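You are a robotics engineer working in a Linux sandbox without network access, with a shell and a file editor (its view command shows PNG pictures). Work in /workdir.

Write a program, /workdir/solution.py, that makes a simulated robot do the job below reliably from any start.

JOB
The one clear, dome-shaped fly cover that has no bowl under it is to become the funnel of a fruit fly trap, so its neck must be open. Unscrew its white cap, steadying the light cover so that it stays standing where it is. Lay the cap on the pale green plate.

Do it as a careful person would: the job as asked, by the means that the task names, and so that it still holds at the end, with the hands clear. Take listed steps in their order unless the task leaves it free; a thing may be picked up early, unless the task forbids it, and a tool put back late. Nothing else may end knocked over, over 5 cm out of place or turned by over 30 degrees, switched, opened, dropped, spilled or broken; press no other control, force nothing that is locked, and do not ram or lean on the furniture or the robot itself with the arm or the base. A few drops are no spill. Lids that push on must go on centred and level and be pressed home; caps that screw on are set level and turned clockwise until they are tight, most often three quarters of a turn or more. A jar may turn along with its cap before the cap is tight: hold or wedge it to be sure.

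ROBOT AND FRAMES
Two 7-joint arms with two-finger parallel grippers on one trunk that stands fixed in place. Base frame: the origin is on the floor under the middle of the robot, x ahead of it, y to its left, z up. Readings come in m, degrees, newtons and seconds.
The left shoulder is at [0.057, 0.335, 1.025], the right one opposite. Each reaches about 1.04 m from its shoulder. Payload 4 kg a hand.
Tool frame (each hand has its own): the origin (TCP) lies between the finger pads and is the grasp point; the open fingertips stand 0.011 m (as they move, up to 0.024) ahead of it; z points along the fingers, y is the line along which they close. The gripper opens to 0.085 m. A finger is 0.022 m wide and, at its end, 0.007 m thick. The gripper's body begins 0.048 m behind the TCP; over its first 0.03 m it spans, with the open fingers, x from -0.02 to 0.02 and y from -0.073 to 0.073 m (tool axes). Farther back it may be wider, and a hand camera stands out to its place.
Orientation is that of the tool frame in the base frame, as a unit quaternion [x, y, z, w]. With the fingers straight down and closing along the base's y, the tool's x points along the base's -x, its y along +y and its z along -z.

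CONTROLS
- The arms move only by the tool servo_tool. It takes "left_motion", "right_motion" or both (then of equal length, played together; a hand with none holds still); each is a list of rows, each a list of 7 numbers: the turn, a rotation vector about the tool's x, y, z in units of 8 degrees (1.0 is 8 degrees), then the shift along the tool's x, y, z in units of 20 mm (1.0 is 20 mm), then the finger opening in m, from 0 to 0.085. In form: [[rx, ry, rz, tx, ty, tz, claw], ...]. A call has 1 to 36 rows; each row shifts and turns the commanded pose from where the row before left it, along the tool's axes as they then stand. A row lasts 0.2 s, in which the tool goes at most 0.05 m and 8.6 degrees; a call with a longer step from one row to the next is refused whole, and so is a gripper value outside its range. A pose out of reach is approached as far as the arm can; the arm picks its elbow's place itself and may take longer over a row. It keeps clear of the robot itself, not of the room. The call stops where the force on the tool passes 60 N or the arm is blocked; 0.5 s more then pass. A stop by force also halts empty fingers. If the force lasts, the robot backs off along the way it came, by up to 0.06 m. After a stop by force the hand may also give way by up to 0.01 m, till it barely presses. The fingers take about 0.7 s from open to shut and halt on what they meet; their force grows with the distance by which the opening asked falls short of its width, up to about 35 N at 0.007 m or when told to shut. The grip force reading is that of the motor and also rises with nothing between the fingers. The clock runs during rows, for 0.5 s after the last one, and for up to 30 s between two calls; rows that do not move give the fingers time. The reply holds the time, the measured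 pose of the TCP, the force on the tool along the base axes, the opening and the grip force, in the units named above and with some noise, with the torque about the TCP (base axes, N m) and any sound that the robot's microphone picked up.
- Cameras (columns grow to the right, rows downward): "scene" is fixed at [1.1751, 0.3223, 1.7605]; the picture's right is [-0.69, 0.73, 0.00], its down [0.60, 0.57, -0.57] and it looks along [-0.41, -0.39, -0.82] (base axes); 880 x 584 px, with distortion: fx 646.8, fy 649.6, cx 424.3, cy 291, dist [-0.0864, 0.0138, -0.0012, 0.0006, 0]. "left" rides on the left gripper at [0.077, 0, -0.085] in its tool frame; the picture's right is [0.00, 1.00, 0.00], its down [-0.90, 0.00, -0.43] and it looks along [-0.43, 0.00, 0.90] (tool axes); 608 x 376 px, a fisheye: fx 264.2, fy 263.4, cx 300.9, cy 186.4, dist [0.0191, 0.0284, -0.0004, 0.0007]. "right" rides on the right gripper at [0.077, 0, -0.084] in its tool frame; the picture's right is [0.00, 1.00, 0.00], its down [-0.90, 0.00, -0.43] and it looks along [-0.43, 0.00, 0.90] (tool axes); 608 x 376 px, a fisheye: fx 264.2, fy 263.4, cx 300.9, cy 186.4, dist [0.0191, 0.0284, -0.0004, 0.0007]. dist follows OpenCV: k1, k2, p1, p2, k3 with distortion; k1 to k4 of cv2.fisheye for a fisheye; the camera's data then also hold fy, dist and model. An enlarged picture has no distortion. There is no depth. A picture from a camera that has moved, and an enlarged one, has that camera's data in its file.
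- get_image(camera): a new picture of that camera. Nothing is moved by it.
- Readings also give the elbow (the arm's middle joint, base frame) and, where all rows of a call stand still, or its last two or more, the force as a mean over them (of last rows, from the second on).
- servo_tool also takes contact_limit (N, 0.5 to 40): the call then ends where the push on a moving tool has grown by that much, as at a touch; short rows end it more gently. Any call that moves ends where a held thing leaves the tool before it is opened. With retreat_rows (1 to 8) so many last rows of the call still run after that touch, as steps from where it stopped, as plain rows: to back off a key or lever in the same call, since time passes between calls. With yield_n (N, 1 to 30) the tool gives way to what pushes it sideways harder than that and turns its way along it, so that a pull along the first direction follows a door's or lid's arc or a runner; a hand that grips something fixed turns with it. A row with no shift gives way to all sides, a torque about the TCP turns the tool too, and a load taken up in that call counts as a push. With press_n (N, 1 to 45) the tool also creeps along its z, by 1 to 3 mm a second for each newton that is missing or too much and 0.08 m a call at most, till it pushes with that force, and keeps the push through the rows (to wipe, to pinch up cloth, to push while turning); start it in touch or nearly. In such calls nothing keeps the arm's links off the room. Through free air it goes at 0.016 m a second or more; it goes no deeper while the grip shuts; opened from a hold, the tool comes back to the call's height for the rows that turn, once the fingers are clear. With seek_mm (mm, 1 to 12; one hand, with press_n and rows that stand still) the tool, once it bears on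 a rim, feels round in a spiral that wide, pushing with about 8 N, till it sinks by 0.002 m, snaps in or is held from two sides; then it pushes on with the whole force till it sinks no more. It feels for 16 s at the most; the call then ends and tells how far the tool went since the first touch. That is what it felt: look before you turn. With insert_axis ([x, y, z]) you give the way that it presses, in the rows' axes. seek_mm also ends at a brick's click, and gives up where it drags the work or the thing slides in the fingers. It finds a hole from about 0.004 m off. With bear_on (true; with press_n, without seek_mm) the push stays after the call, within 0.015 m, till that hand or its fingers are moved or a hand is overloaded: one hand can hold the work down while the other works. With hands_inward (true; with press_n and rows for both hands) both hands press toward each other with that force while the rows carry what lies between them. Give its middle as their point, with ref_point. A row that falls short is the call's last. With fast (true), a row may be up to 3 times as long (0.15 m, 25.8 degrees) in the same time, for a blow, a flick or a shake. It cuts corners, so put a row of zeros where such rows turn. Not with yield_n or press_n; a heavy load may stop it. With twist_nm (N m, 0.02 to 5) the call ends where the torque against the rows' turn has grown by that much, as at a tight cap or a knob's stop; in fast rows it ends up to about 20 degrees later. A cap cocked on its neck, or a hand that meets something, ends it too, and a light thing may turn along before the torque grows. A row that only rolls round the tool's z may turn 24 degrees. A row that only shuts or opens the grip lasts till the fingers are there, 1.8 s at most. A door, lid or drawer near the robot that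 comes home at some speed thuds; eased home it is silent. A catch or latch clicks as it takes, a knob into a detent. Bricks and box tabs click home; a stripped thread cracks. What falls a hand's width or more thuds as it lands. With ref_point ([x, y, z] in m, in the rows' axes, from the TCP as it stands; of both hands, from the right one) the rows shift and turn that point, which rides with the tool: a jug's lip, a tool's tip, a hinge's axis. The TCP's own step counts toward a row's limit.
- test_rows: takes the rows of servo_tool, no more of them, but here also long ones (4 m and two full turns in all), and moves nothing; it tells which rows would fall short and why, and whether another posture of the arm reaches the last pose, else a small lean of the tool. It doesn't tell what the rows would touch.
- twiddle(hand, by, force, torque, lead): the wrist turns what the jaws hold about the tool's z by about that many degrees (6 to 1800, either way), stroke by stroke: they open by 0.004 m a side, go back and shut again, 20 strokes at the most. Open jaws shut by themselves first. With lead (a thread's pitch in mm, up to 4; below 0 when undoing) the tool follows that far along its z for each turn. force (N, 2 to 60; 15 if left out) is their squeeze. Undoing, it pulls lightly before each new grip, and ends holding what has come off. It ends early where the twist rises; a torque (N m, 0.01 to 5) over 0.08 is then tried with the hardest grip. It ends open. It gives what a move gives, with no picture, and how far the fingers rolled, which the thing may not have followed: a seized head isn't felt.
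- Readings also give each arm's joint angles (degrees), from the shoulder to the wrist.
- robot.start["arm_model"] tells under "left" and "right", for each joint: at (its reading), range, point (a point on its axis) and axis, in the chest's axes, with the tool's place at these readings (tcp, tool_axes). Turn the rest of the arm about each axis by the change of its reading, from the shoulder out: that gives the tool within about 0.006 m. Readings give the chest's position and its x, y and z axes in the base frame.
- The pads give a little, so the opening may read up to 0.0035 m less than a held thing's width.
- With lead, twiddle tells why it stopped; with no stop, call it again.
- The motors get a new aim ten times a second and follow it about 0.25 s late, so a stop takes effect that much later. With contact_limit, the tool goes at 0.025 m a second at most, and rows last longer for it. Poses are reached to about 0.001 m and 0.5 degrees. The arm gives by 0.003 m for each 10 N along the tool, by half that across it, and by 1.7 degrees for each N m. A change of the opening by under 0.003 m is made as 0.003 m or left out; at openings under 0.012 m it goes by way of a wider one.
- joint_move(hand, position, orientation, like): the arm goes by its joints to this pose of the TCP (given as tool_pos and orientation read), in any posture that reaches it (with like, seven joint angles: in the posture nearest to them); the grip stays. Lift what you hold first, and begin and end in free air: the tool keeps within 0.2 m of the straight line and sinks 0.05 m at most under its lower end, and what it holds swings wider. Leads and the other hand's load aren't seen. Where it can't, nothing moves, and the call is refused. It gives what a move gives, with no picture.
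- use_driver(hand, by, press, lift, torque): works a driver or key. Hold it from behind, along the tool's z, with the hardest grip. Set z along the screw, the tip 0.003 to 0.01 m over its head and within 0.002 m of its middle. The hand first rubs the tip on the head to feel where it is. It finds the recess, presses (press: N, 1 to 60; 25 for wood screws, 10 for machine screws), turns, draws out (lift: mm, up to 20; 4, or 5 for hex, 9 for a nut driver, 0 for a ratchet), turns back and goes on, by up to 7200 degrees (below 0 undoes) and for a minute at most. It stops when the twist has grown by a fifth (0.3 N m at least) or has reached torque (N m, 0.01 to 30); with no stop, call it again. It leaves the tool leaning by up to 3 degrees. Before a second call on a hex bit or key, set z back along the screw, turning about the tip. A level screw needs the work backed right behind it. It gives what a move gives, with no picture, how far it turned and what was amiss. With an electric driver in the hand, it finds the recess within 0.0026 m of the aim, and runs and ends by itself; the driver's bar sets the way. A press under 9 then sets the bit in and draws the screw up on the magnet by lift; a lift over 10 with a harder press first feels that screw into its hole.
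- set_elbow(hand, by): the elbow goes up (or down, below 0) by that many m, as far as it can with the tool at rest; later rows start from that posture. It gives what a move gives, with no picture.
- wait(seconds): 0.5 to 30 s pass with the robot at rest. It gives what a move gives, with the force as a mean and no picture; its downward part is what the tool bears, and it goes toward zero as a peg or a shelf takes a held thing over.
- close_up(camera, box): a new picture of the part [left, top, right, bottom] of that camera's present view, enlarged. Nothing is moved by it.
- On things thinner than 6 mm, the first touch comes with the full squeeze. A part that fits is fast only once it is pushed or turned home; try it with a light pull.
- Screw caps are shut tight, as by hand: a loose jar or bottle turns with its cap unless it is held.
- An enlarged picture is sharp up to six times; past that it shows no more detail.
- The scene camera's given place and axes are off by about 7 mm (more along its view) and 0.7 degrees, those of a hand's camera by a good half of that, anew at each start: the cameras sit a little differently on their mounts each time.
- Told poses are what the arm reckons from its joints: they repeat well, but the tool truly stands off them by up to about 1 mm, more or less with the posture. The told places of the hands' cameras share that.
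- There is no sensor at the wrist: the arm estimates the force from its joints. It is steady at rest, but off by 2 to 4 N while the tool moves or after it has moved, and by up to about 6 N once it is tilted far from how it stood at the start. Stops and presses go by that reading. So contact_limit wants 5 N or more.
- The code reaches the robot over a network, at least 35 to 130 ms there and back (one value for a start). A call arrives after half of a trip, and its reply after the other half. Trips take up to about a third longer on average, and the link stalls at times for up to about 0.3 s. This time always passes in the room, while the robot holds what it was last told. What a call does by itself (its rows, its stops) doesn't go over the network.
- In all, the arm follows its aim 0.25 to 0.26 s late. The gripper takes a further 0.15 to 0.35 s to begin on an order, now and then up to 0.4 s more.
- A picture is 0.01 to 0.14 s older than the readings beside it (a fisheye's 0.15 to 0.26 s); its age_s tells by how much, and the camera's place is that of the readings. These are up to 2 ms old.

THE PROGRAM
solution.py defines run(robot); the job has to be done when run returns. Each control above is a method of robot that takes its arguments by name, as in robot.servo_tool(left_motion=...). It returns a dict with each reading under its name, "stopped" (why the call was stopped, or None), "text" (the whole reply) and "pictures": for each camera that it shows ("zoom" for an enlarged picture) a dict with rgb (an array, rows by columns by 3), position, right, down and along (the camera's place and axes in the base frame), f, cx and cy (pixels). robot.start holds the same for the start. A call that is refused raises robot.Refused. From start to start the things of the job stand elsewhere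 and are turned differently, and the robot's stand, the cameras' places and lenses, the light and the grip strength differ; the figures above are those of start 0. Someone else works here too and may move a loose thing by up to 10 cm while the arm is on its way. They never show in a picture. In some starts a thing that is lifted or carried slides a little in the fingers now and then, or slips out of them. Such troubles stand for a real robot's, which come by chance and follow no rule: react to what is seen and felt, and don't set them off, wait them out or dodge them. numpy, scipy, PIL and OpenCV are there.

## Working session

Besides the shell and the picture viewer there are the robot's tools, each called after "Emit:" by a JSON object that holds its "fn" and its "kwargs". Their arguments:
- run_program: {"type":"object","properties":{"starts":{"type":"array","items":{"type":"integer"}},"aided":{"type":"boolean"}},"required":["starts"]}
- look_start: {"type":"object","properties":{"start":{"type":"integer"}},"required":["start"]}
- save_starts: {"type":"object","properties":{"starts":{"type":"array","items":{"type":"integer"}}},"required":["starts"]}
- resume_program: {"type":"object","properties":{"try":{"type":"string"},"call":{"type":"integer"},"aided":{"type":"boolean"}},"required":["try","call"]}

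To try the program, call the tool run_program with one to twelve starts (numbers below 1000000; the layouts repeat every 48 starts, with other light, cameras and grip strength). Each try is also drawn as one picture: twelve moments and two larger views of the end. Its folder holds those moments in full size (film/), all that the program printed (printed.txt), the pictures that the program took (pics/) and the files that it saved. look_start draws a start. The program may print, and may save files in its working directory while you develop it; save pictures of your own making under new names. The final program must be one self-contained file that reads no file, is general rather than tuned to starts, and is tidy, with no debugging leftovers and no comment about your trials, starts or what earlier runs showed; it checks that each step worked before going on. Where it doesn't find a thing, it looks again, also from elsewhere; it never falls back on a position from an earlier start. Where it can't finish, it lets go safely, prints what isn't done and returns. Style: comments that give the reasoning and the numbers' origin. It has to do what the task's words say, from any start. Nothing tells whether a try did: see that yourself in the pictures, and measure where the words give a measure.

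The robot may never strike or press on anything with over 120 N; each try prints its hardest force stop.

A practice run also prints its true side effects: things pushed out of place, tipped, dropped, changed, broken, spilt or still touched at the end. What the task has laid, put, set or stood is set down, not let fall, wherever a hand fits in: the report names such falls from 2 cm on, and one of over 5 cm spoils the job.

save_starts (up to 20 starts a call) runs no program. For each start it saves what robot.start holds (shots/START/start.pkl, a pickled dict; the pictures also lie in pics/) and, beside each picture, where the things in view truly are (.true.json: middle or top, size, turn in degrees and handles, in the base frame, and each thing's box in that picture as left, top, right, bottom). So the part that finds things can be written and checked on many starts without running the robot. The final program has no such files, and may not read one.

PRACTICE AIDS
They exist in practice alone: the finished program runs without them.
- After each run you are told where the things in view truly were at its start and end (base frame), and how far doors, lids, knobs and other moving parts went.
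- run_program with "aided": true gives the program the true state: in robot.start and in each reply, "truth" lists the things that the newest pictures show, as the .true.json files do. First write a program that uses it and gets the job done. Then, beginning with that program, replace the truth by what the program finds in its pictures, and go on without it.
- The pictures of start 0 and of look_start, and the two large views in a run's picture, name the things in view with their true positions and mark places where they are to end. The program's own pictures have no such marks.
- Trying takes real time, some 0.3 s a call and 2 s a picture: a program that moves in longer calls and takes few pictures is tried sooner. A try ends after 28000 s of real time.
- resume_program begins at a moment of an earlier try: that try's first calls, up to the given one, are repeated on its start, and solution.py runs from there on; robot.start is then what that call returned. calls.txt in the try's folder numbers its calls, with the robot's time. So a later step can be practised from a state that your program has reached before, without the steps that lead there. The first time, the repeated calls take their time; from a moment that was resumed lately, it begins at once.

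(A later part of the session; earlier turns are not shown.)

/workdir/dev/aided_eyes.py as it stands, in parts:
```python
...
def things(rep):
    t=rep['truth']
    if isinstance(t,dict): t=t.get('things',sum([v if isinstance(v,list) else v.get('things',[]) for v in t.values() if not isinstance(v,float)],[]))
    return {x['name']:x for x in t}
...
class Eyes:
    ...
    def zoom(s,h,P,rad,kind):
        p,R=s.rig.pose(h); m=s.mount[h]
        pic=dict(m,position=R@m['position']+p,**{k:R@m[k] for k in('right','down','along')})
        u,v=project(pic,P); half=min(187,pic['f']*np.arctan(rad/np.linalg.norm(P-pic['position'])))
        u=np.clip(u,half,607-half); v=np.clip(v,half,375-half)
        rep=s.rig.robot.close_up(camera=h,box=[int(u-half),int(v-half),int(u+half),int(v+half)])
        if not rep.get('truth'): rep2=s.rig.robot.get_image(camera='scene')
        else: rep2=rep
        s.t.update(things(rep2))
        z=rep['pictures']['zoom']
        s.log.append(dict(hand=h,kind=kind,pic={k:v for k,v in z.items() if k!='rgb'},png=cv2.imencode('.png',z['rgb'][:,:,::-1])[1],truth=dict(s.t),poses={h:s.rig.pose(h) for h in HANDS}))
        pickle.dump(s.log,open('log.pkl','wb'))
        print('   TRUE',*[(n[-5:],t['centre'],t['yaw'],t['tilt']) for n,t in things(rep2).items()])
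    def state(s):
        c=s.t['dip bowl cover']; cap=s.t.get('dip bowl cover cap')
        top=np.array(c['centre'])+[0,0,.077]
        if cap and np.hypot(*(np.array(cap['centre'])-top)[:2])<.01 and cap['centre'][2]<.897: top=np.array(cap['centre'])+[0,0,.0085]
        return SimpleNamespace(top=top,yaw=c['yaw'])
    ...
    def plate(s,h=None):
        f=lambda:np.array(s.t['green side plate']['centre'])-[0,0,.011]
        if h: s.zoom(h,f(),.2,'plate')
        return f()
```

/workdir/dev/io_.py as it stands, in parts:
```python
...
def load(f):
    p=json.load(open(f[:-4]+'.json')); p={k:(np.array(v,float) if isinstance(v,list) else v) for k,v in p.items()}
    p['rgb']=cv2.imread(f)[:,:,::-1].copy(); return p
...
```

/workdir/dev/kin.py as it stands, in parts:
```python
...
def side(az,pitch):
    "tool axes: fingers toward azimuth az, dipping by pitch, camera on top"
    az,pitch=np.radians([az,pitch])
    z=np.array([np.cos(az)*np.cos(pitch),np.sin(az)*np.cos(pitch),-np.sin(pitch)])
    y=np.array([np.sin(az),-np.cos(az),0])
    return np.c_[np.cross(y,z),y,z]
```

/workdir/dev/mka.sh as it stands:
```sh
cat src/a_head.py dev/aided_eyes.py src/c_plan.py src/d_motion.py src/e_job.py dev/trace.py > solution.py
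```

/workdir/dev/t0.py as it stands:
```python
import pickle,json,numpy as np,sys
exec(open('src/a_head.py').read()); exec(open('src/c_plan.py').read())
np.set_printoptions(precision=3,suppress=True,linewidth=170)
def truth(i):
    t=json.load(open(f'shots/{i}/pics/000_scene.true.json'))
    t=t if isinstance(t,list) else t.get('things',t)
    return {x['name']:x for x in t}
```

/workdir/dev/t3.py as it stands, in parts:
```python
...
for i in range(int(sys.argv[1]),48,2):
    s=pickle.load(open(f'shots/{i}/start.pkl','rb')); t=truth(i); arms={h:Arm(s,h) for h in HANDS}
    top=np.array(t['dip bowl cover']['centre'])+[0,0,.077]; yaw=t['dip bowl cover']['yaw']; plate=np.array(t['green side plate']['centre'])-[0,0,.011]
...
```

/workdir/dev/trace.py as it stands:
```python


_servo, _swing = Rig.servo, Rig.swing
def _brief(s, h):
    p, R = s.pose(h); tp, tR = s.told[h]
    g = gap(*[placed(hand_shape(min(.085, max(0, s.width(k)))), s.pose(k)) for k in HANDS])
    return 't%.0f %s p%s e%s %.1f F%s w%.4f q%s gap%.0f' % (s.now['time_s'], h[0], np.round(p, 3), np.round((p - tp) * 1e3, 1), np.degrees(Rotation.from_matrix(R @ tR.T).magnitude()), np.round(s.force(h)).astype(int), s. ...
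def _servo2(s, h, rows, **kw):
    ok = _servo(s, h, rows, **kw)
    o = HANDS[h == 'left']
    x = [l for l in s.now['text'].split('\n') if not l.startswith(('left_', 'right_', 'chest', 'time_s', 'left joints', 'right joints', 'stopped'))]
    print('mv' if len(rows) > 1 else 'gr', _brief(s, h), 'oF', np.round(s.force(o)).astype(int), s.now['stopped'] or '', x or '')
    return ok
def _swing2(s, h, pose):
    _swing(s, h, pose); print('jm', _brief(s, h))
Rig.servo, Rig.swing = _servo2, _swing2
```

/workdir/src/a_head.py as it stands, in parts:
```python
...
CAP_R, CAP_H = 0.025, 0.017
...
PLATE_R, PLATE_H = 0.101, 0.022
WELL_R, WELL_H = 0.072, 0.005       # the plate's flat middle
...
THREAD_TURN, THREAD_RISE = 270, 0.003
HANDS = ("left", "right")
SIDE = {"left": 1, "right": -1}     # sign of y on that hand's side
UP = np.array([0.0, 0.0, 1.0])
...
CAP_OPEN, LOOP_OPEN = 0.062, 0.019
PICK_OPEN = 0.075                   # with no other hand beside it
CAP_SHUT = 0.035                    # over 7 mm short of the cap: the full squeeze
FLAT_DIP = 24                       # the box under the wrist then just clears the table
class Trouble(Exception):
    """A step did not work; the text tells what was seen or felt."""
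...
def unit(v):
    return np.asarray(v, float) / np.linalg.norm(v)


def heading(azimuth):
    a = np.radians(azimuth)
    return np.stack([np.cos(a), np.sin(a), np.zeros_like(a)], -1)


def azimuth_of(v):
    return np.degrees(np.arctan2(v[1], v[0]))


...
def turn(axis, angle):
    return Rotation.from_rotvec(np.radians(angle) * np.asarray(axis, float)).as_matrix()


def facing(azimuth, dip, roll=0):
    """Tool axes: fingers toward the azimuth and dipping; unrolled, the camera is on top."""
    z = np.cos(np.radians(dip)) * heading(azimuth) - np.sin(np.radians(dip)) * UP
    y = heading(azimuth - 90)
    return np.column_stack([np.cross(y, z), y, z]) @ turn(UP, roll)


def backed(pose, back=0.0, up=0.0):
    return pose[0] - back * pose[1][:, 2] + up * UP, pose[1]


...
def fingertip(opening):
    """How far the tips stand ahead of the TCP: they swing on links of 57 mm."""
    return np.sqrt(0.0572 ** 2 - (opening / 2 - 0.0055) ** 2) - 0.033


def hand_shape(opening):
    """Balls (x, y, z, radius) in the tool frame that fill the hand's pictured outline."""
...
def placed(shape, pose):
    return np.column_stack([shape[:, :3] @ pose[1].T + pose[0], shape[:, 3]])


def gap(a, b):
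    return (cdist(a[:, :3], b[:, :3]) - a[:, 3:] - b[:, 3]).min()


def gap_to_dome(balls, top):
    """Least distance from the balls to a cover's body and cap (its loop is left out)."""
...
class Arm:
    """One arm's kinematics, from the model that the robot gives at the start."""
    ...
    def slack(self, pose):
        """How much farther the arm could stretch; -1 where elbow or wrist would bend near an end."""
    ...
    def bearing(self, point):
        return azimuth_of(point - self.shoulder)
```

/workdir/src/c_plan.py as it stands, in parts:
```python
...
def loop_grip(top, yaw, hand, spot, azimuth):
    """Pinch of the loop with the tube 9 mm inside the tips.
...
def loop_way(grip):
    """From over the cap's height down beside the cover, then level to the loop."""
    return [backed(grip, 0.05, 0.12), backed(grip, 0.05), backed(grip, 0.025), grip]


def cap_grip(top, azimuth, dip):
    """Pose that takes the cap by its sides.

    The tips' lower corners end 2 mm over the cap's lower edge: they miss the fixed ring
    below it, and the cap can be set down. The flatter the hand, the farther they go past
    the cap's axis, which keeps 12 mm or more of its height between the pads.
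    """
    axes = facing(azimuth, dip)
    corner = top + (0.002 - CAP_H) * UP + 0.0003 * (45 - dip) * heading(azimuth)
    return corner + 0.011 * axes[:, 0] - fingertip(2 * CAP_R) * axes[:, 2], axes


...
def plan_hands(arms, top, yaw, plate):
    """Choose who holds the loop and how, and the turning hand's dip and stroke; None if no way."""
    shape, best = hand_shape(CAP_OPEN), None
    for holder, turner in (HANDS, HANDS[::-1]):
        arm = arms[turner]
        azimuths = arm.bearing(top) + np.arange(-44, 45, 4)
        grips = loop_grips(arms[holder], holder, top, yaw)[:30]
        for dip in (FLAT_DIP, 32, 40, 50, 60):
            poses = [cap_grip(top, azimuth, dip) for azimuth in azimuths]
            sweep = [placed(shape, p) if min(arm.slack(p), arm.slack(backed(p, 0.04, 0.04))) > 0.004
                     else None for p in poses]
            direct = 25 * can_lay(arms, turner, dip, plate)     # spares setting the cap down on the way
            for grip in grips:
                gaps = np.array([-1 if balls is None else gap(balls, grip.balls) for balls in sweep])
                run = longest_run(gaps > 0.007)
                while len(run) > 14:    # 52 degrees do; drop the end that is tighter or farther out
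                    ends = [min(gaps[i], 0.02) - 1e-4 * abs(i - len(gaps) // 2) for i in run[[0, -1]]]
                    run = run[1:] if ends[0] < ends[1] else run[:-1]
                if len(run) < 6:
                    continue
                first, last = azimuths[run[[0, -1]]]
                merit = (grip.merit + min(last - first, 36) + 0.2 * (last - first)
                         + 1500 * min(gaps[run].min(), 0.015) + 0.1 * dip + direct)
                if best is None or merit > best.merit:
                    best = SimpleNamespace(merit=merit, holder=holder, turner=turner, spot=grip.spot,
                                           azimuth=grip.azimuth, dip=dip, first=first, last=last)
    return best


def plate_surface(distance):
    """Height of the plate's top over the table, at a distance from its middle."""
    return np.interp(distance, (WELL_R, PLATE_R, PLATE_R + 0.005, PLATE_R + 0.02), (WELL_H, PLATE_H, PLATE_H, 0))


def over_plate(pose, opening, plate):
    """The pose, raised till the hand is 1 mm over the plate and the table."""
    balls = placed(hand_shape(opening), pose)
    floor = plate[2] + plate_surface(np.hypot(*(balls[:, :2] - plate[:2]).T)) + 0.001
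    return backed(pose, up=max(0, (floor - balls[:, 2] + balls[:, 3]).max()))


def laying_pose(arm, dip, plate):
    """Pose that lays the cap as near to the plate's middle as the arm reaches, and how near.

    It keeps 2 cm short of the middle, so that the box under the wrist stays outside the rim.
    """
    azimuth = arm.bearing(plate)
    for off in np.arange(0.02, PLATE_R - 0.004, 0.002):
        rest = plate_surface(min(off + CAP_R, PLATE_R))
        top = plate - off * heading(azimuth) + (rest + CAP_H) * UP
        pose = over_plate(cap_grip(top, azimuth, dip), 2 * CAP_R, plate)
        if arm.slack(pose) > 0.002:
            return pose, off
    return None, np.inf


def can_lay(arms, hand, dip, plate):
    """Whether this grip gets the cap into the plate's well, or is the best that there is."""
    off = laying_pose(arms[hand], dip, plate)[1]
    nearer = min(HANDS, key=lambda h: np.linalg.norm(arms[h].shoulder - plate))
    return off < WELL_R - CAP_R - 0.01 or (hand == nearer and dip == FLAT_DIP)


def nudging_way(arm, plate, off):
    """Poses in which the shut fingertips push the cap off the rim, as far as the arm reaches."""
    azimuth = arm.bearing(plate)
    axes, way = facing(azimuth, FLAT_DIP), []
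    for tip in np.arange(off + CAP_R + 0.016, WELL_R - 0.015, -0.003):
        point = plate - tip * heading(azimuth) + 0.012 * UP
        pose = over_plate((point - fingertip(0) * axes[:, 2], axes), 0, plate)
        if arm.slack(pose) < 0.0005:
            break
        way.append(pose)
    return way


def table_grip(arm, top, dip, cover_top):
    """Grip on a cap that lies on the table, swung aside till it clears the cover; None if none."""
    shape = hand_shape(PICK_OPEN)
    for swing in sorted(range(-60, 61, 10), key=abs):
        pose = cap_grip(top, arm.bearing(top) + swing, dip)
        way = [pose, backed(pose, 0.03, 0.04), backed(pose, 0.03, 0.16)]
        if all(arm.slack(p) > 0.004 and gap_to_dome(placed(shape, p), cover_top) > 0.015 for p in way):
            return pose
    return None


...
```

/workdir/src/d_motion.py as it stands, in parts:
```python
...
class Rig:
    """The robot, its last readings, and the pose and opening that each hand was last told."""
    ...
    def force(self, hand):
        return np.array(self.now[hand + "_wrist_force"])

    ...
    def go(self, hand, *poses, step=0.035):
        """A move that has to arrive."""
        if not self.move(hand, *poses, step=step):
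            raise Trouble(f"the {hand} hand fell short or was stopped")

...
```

```bash
cd /workdir; python3 - <<'E'
s=open('src/c_plan.py').read()
a=s.index('def table_grip')
s=s[:a]+'''def table_grip(arm, top, dip, cover_top, other=None):
    """Grip on a cap on the table, swung aside till it clears the cover and the other hand; or None."""
    shape = hand_shape(PICK_OPEN)
    for swing in sorted(range(-60, 61, 10), key=abs):
        pose = cap_grip(top, arm.bearing(top) + swing, dip)
        way = [backed(pose, 0, up) for up in (0, 0.06, 0.12, 0.18)] + [backed(pose, 0.05, 0.06)]
        balls = np.vstack([placed(shape, p) for p in way])
        if (min(arm.slack(p) for p in way) > 0.004 and gap_to_dome(balls, cover_top) > 0.015
                and (other is None or gap(balls, other) > 0.02)):
            return pose
    return None


def resting_spots(arms, giver, dip, top, plate, holder_balls):
    """Places beside the cover where the giver can leave the cap and a flat grip can take it.

    The line through cover and plate runs along the table, so places near it come first.
    """
    along, taker, spots = azimuth_of(top - plate), arms[nearer_hand(arms, plate)], []
    for aside in (0, 180, -15, 15, 165, 195, -30, 30, -50, 50):
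        for distance in (0.15, 0.18):
            spot = np.r_[(top + distance * heading(along + aside))[:2], plate[2] + CAP_H]
            leave = table_grip(arms[giver], spot, dip, top, holder_balls)
            if (np.linalg.norm(spot - plate) > PLATE_R + 0.08 and leave is not None
                    and table_grip(taker, spot, FLAT_DIP, top) is not None):
                spots.append((spot, leave))
                break
    return spots


def within_reach(arm, pose):
    """The pose, shifted level along its fingers' azimuth by the least that brings it in reach."""
    ahead = heading(azimuth_of(pose[1][:, 2]))
    for shift in sorted(np.arange(-0.2, 0.21, 0.01), key=abs):
        if arm.slack((pose[0] + shift * ahead, pose[1])) > 0.006:
            return pose[0] + shift * ahead, pose[1]
    return pose


'''
s=s.replace('''def can_lay(''','''def nearer_hand(arms, point):
    return min(HANDS, key=lambda hand: np.linalg.norm(arms[hand].shoulder - point))


def can_lay(''').replace('''    nearer = min(HANDS, key=lambda h: np.linalg.norm(arms[h].shoulder - plate))
''','').replace("(hand == nearer and","(hand == nearer_hand(arms, plate) and")
s=s.replace('''            direct = 25 * can_lay(arms, turner, dip, plate)     # spares setting the cap down on the way
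''','''            # A grip that reaches the plate spares setting the cap down on the way. Else the hand
            # far from the plate should turn, for it finds free table on its own side.
            direct = 25 if can_lay(arms, turner, dip, plate) else -15 * (turner == nearer_hand(arms, plate))
''')
open('src/c_plan.py','w').write(s)
E
cat > src/e_job.py <<'E'
# ---------------------------------------------------------------- the job

class Job:
    def __init__(self, robot):
        self.rig = Rig(robot)
        self.eyes = Eyes(self.rig)

    def stand_by(self, hand):
        """Ahead of its shoulder, 0.25 m over the cover and looking at it, far from the other hand."""
        p = np.array([0.55, 0.33 * SIDE[hand], self.cover.top[2] + 0.25])
        self.rig.swing(hand, (p, facing(np.clip(azimuth_of(self.cover.top - p), -40, 40), 30)))

    def station(self, hand, pose):
        """Go by the joints to a place over the pose; the way there may sag by 5 cm."""
        p = np.r_[pose[0][:2], max(pose[0][2], self.cover.top[2] + 0.13)]
        self.rig.swing(hand, within_reach(self.rig.arms[hand], (p, pose[1])))

    def watch_pose(self, hand, top, roll=0):
        """Pointing at the cap from 0.19 m, on the hand's own side, so that the hands stay apart."""
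        arm = self.rig.arms[hand]
        return within_reach(arm, backed((top, facing(arm.bearing(top) - 12 * SIDE[hand], 38, roll)), 0.19))

    def survey(self):
        rig = self.rig
        self.cover = self.eyes.cover()
        self.plate = self.eyes.plate()
        for hand in HANDS:
            self.stand_by(hand)
            rig.opening[hand] = CAP_OPEN
        for hand in HANDS:
            for roll in (45 * SIDE[hand], -45 * SIDE[hand]):
                rig.go(hand, self.watch_pose(hand, self.cover.top, roll))
                self.cover = self.eyes.cover(hand)
            self.stand_by(hand)
        self.plate = self.eyes.plate("right")

    def turn_cover(self, angle):
        rig, top = self.rig, self.cover.top
        hand = nearer_hand(rig.arms, top)
        way = [cap_grip(top, rig.arms[hand].bearing(top) + a, FLAT_DIP) for a in np.linspace(-angle / 2, angle / 2, 5)]
        self.station(hand, backed(way[0], 0.06))
        rig.go(hand, backed(way[0], 0.06, 0.06))
        self.eyes.cover(hand)
        rig.go(hand, backed(way[0], 0, 0.03), way[0], step=0.015)
        if abs(rig.grip(hand, CAP_SHUT) - 2 * CAP_R) > 0.004:
            raise Trouble("the cap is not between the fingers")
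        rig.go(hand, *way[1:])
        rig.grip(hand, CAP_OPEN)
        rig.go(hand, backed(way[-1], 0, 0.03), backed(way[-1], 0.1, 0.08))
        self.cover = self.eyes.cover(hand)
        self.stand_by(hand)

    def hold_loop(self, plan):
        rig, hand = self.rig, plan.holder
        way = loop_way(loop_grip(self.cover.top, self.cover.yaw, hand, plan.spot, plan.azimuth))
        self.station(hand, way[0])
        rig.opening[hand] = LOOP_OPEN
        rig.go(hand, way[0])
        self.cover = self.eyes.cover(hand)
        rig.go(hand, way[1])
        self.cover = self.eyes.cover(plan.turner)
        way = loop_way(loop_grip(self.cover.top, self.cover.yaw, hand, plan.spot, plan.azimuth))
        rig.go(hand, *way[2:], step=0.015)
        if not 0.004 < rig.grip(hand, 0) < 0.010:
            raise Trouble("the loop is not between the fingers")

    def release_loop(self, hand):
        rig = self.rig
        rig.grip(hand, LOOP_OPEN)
        rig.go(hand, *loop_way(rig.told[hand])[-2::-1])
        self.stand_by(hand)

    def unscrew(self, plan):
        rig, hand = self.rig, plan.turner

        def at(azimuth, turned):
            rise = THREAD_RISE * min(turned / THREAD_TURN, 1)
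            return cap_grip(self.cover.top + rise * UP, azimuth, plan.dip)

        def arc(a, b, turned, gripping):
            return [at(x, turned + gripping * (x - a)) for x in np.linspace(a, b, int(abs(b - a) / 7) + 2)[1:]]

        middle = (plan.first + plan.last) / 2
        look = within_reach(rig.arms[hand], backed(at(middle, 0), 0.07, 0.05))
        self.station(hand, look)
        rig.go(hand, look)
        self.cover = self.eyes.cover(hand)
        rig.go(hand, backed(at(middle, 0), 0.01, 0.03), at(middle, 0), step=0.015)
        turned, azimuth = 0, middle
        while True:
            rig.go(hand, *arc(azimuth, plan.first, turned, False))
            if abs(rig.grip(hand, CAP_SHUT) - 2 * CAP_R) > 0.004:
                raise Trouble("the cap is not between the fingers")
            azimuth = middle if turned + middle - plan.first >= 310 else plan.last
            rig.go(hand, *arc(plan.first, azimuth, turned, True))
            turned += azimuth - plan.first
            if azimuth == middle:
                before = rig.force(hand)
                pose = rig.told[hand]
                rig.go(hand, backed(pose, up=0.009), step=0.003)
                print("lift", rig.force(hand) - before)
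                rig.go(hand, backed(pose, up=0.03), step=0.008)
                break
            rig.grip(hand, CAP_OPEN)
        self.eyes.cover(hand)

    def carry(self, hand, goal):
        """Over the neck and the loop till 0.17 m from the cover, then down to 4 cm over the goal."""
        rig = self.rig
        p, axes = rig.told[hand]
        ahead = (goal[0] - p) * (1, 1, 0)
        share = min(1, 0.17 / np.linalg.norm(ahead))
        twist = Rotation.from_matrix(goal[1] @ axes.T).as_rotvec(degrees=True)
        via = within_reach(rig.arms[hand], (p + share * ahead, turn(twist, share) @ axes))
        rig.go(hand, via, within_reach(rig.arms[hand], backed(goal, up=0.04)))

    def set_down(self, hand, pose):
        rig = self.rig
        rig.go(hand, backed(pose, up=0.008), step=0.015)
        rig.move(hand, backed(pose, up=-0.001), step=0.003, contact_limit=6)
        rig.grip(hand, PICK_OPEN)

    def leave_on_table(self, plan):
        rig, hand = self.rig, plan.turner
        holder = placed(hand_shape(0.007), rig.pose(plan.holder))
        spot, pose = resting_spots(rig.arms, hand, plan.dip, self.cover.top, self.plate, holder)[0]
        self.carry(hand, pose)
        self.set_down(hand, pose)
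        rig.go(hand, backed(pose, 0.05, 0.06))
        self.eyes.cap(hand)
        rig.go(hand, within_reach(rig.arms[hand], backed(pose, 0.0, 0.26)))
        self.stand_by(hand)

    def pick_cap(self, hand):
        rig = self.rig
        top = self.eyes.cap(hand)
        grip = table_grip(rig.arms[hand], top, FLAT_DIP, self.cover.top)
        self.station(hand, grip)
        rig.opening[hand] = PICK_OPEN
        rig.go(hand, backed(grip, 0, 0.18), backed(grip, 0.05, 0.06))
        top = self.eyes.cap(hand)
        grip = table_grip(rig.arms[hand], top, FLAT_DIP, self.cover.top)
        rig.go(hand, backed(grip, 0.01, 0.03), grip, step=0.015)
        if abs(rig.grip(hand, CAP_SHUT) - 2 * CAP_R) > 0.004:
            raise Trouble("the cap is not between the fingers")
        rig.go(hand, backed(grip, 0, 0.18))
        p, axes = rig.told[hand]
        rig.go(hand, cap_grip(self.cover.top + 0.033 * UP, rig.arms[hand].bearing(self.cover.top), FLAT_DIP))

    def lay_cap(self, hand, dip):
        rig = self.rig
        arm = rig.arms[hand]
        self.carry(hand, laying_pose(arm, dip, self.plate)[0])
        self.plate = self.eyes.plate(hand)
        place, off = laying_pose(arm, dip, self.plate)
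        print("off", off)
        self.set_down(hand, place)
        rig.go(hand, backed(place, 0.05, 0.02), step=0.02)
        self.eyes.plate(hand)
        if off > WELL_R - CAP_R:
            way = nudging_way(arm, self.plate, off)
            rig.grip(hand, 0)
            rig.go(hand, way[0], step=0.02)
            rig.move(hand, *way[1:], step=0.005)
            rig.go(hand, backed(way[0], 0.02, 0.02), step=0.02)
            self.eyes.plate(hand)
        rig.opening[hand] = PICK_OPEN
        rig.go(hand, backed(rig.told[hand], 0.08, 0.08))
        self.eyes.plate(hand)
        rig.go(hand, within_reach(arm, backed(rig.told[hand], 0.0, 0.15)))
        self.stand_by(hand)


def run(robot):
    job = Job(robot)
    arms = job.rig.arms
    job.survey()
    for angle in (0, 12, -12, 20, -20, 27, -27):
        plan = plan_hands(arms, job.cover.top, job.cover.yaw + angle, job.plate)
        if plan:
            break
    if angle:
        job.turn_cover(angle + 3 * np.sign(angle))
        plan = plan_hands(arms, job.cover.top, job.cover.yaw, job.plate)
    print(plan)
    job.hold_loop(plan)
    job.unscrew(plan)
    if can_lay(arms, plan.turner, plan.dip, job.plate):
        job.lay_cap(plan.turner, plan.dip)
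        job.release_loop(plan.holder)
    else:
        job.leave_on_table(plan)
        job.release_loop(plan.holder)
        job.pick_cap("right")
        job.lay_cap("right", FLAT_DIP)
    job.eyes.cover("left")
    job.eyes.cover("right")
    job.eyes.plate("right")
E
python3 - <<'E'
s=open('/workdir/dev/aided_eyes.py').read()
s=s.replace("for n,t in things(rep2).items()])","for n,t in things(rep2).items() if n.startswith(('dip bowl cover','green side'))])")
s=s.replace("(n[-5:],t['centre'],t['yaw'],t['tilt'])","'%s%s y%s t%s'%(n[-3:],t['centre'],t.get('yaw'),t.get('tilt'))")
s+='''    def cap(s,h):
        f=lambda:np.array(s.t['dip bowl cover cap']['centre'])+[0,0,.0085]
        s.zoom(h,f(),.1,'cap')
        return f()
'''
s=s.replace("if cap and np.hypot(*(np.array(cap['centre'])-top)[:2])<.01 and cap['centre'][2]<.897: top=np.array(cap['centre'])+[0,0,.0085]","top[2]=.9")
open('/workdir/dev/aided_eyes.py','w').write(s)
E
sh dev/mka.sh
cat > dev/dry.py <<'E'
# dry run of the aided program against an ideal robot: least clearances per step
import pickle,json,sys,inspect
src=''.join(open(f).read() for f in ('src/a_head.py','src/c_plan.py','src/d_motion.py','src/e_job.py'))
exec(src)
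def truth(i):
    t=json.load(open(f'shots/{i}/pics/000_scene.true.json')); t=t if isinstance(t,list) else t.get('things',t)
    return {x['name']:x for x in t}
class Eyes:
    def __init__(s,rig): s.rig=rig
    def cover(s,h=None): return SimpleNamespace(top=W['top'],yaw=W['yaw'])
    def plate(s,h=None): return W['plate']
    def cap(s,h): return W['cap']
def note(rig,h,a,b,tag):
    rv=Rotation.from_matrix(b[1]@a[1].T).as_rotvec(degrees=True); o=HANDS[h=='left']
    ob=placed(hand_shape(max(rig.opening[o],.007)),rig.told[o]); sh=hand_shape({0:.007,CAP_SHUT:.05}.get(rig.opening[h],rig.opening[h]))
    for t in np.linspace(0,1,int(np.linalg.norm(b[0]-a[0])/.02)+3):
        p=(a[0]+t*(b[0]-a[0]),turn(rv,t)@a[1]); bl=placed(sh,p)
        for k,v,lim in (('hand',gap(bl,ob),.005),('dome',gap_to_dome(bl,W['top']) if rig.opening[h]!=CAP_SHUT else gap_to_dome(bl[bl[:,2]<W['top'][2]-.02],W['top']) if (bl[:,2]<W['top'][2]-.02).any() else 1,.002),('slack',rig.arms[h].slack(p),.0004),('table',(bl[:,2]-bl[:,3]).min()-.75,-.001)):
            if v<lim: W['bad'][(tag,k)]=min(v,W['bad'].get((tag,k),1))
def where():
    return [f'{f.function}:{f.lineno}' for f in inspect.stack(0)[2:5] if f.function not in('go','move','station','stand_by')][0]
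def move(s,h,*poses,**kw):
    tag=where()
    for p in poses: note(s,h,s.told[h],p,tag); s.told[h]=p
    return True
def swing(s,h,p):
    if W['n']>1: note(s,h,s.told[h],p,where()+'J')
    W['n']+=1; s.told[h]=p
def grip(s,h,w):
    if w==PICK_OPEN: p,R=s.told[h]; W['cap']=np.r_[(p+.012*R[:,2])[:2],.767]
    s.opening[h]=w; return {0:.007,CAP_SHUT:.05}.get(w,w)
Rig.move,Rig.swing,Rig.grip=move,swing,grip
_pose=Rig.pose
Rig.pose=lambda s,h:s.told[h] if hasattr(s,'told') else _pose(s,h)
_tc=Job.turn_cover
def tc(s,a): W['yaw']+=a; _tc(s,a)
Job.turn_cover=tc
import io,contextlib
for i in range(int(sys.argv[1]),48,2):
    s=pickle.load(open(f'shots/{i}/start.pkl','rb')); t=truth(i)
    W=dict(top=np.array(t['dip bowl cover']['centre'])+[0,0,.077],yaw=t['dip bowl cover']['yaw'],plate=np.array(t['green side plate']['centre'])-[0,0,.011],bad={},n=0)
    err=''
    try:
        with contextlib.redirect_stdout(io.StringIO()): run(SimpleNamespace(start=s))
    except Exception as e: err=repr(e)
    print(i,err,*['%s %s %.0f;'%(*k,v*1e3) for k,v in W['bad'].items()],flush=True)
E
(python3 dev/dry.py 0 > /tmp/a & python3 dev/dry.py 1 > /tmp/b; wait); cat /tmp/a /tmp/b | sort -n
```

```text
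0 
1 TypeError("'NoneType' object is not subscriptable")
2 
3 
4 
5 
6 
7 
8 
9 
10 
11 
12 
13 
14 
15 
16 
17 
18 
19 
20 
21 
22 
23 
24 
25 
26 
27 
28 
29 
30 
31 
32 
33 
34 
35 
36 
37 TypeError("'NoneType' object is not subscriptable")
38 
39 
40 
41 
42 
43 
44 
45 
46 TypeError("'NoneType' object is not subscriptable")
47 
```

```bash
cd /workdir; python3 - <<'E'
s=open('src/c_plan.py').read()
s=s.replace('''def cap_grip(top, azimuth, dip):
    """Pose that takes the cap by its sides.

    The tips' lower corners end 2 mm over the cap's lower edge: they miss the fixed ring
    below it, and the cap can be set down. The flatter the hand, the farther they go past
    the cap's axis, which keeps 12 mm or more of its height between the pads.
    """
    axes = facing(azimuth, dip)
    corner = top + (0.002 - CAP_H) * UP + 0.0003 * (45 - dip) * heading(azimuth)
''','''def cap_grip(top, azimuth, dip, jut=0.0):
    """Pose that takes the cap by its sides; by jut the cap stands farther out of the fingers.

    The tips' lower corners end 2 mm over the cap's lower edge: they miss the fixed ring
    below it, and the cap can be set down. The flatter the hand, the farther they go past
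    the cap's axis, which keeps 12 mm or more of its height between the pads.
    """
    axes = facing(azimuth, dip)
    corner = top + (0.002 - CAP_H) * UP + (0.0003 * (45 - dip) - jut) * heading(azimuth)
''')
a=s.index('def laying_pose'); b=s.index('def nearer_hand')
s=s[:a]+'''def laying_pose(arm, dip, jut, plate):
    """Pose that lays the cap as near to the plate's middle as the arm reaches, and how near.

    It keeps 2 cm short of the middle, so that the box under the wrist stays outside the rim.
    Up on the rim there is room to flatten the hand, which gains 7 mm of reach.
    """
    azimuth = arm.bearing(plate)
    for off in np.arange(0.02, PLATE_R - 0.004, 0.002):
        foot = plate - off * heading(azimuth) + plate_surface(min(off + CAP_R, PLATE_R)) * UP
        p, axes = cap_grip(foot + CAP_H * UP, azimuth, dip, jut)
        tilt = turn(axes[:, 1], np.interp(off, (WELL_R - CAP_R, WELL_R), (0, 8)))
        pose = over_plate((foot + tilt @ (p - foot), tilt @ axes), 2 * CAP_R, plate)
        if arm.slack(pose) > 0.001:
            return pose, off
    return None, np.inf


def jut_for(arm, dip, plate):
    """Only a plate at the very end of the reach is worth a grip with the last 4 mm of the pads."""
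    return float(np.clip(laying_pose(arm, dip, 0, plate)[1] - 0.07, 0, 0.009))


'''+s[b:]
s=s.replace("off = laying_pose(arms[hand], dip, plate)[1]","off = laying_pose(arms[hand], dip, 0, plate)[1]")
a=s.index('def nudging_way'); b=s.index('def table_grip')
s=s[:a]+'''def nudging_way(arm, plate, cap):
    """Poses in which the shut fingertips push the cap off the rim, as far as the arm reaches."""
    toward, way = unit((plate - cap) * (1, 1, 0)), []
    axes = facing(arm.bearing(cap), 18)
    for along in np.arange(-CAP_R - 0.018, np.linalg.norm((plate - cap)[:2]) - 2 * CAP_R, 0.003):
        tip = np.r_[cap[:2], plate[2] + 0.012] + along * toward
        pose = over_plate((tip - fingertip(0) * axes[:, 2], axes), 0, plate)
        if arm.slack(pose) < 0.0005:
            break
        way.append(pose)
    return way


'''+s[b:]
s=s.replace("def table_grip(arm, top, dip, cover_top, other=None):","def table_grip(arm, top, dip, cover_top, jut=0.0, other=None):").replace("pose = cap_grip(top, arm.bearing(top) + swing, dip)","pose = cap_grip(top, arm.bearing(top) + swing, dip, jut)").replace("dip, top, holder_balls)\n            if","dip, top, other=holder_balls)\n            if")
open('src/c_plan.py','w').write(s)
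s=open('src/e_job.py').read()
s=s.replace('''        def at(azimuth, turned):
            rise = THREAD_RISE * min(turned / THREAD_TURN, 1)
            return cap_grip(self.cover.top + rise * UP, azimuth, plan.dip)
''','''        def at(azimuth, turned):
            rise = THREAD_RISE * min(turned / THREAD_TURN, 1)
            return cap_grip(self.cover.top + rise * UP, azimuth, plan.dip, self.jut * (turned > 250))

        direct = can_lay(rig.arms, hand, plan.dip, self.plate)
        self.jut = jut_for(rig.arms[hand], plan.dip, self.plate) if direct else 0
''')
s=s.replace('''        def arc(a, b, turned, gripping):
            return [at(x, turned + gripping * (x - a)) for x in np.linspace(a, b, int(abs(b - a) / 7) + 2)[1:]]
''','''        def arc(a, b, turned, gripping):
            return [backed(at(x, turned), up=gripping * (turned < THREAD_TURN) * (x - a) * THREAD_RISE / THREAD_TURN) for x in np.linspace(a, b, int(abs(b - a) / 7) + 2)[1:]]
''')
s=s.replace("grip = table_grip(rig.arms[hand], top, FLAT_DIP, self.cover.top)\n        rig.go(hand, backed(grip, 0.01","self.jut = jut_for(rig.arms[hand], FLAT_DIP, self.plate)\n        grip = table_grip(rig.arms[hand], top, FLAT_DIP, self.cover.top, self.jut)\n        rig.go(hand, backed(grip, 0.01")
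s=s.replace("laying_pose(arm, dip, self.plate)","laying_pose(arm, dip, self.jut, self.plate)")
s=s.replace('''        if off > WELL_R - CAP_R:
            way = nudging_way(arm, self.plate, off)
''','''        cap = self.eyes.cap(hand)
        if np.hypot(*(cap - self.plate)[:2]) > WELL_R - CAP_R:
            way = nudging_way(arm, self.plate, cap)
''')
open('src/e_job.py','w').write(s)
E
cat > dev/t2.py <<'E'
exec(open('dev/t0.py').read())
s=pickle.load(open('shots/1/start.pkl','rb'))
arm=Arm(s,'right')
for d in (1.0,1.03,1.06,1.08,1.09,1.1,1.12,1.13):
    plate=np.array([.06+d,-.33,.75]); j=jut_for(arm,24,plate); pose,off=laying_pose(arm,24,j,plate); w=nudging_way(arm,plate,plate-[off,0,0])
    print(d,j,'%.3f'%off,pose[0],np.degrees(np.arcsin(-pose[1][2,2])),len(w),w[-1][0] if w else None)
E
python3 dev/t2.py; sh dev/mka.sh; (python3 dev/dry.py 0 > /tmp/a & python3 dev/dry.py 1 > /tmp/b; wait); cat /tmp/a /tmp/b | sort -n | awk 'NF>1'
```

```text
1.0 0.0 0.020 [ 1.032 -0.33   0.775] 24.000000000000004 5 [ 0.986 -0.33   0.784]
1.03 0.0 0.020 [ 1.062 -0.33   0.775] 24.000000000000004 5 [ 1.016 -0.33   0.784]
1.06 0.0 0.046 [ 1.066 -0.33   0.775] 24.000000000000004 14 [ 1.047 -0.33   0.783]
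1.08 0.0 0.060 [ 1.07  -0.33   0.784] 19.84000000000001 18 [ 1.065 -0.33   0.785]
1.09 0.0 0.066 [ 1.074 -0.33   0.786] 17.92000000000001 19 [ 1.072 -0.33   0.786]
1.1 0.003999999999999948 0.070 [ 1.075 -0.33   0.787] 16.64000000000001 17 [ 1.072 -0.33   0.782]
1.12 0.009 0.084 [ 1.076 -0.33   0.79 ] 16.0 16 [ 1.075 -0.33   0.786]
1.13 0.009 0.094 [ 1.076 -0.33   0.79 ] 16.000000000000004 16 [ 1.075 -0.33   0.789]
```

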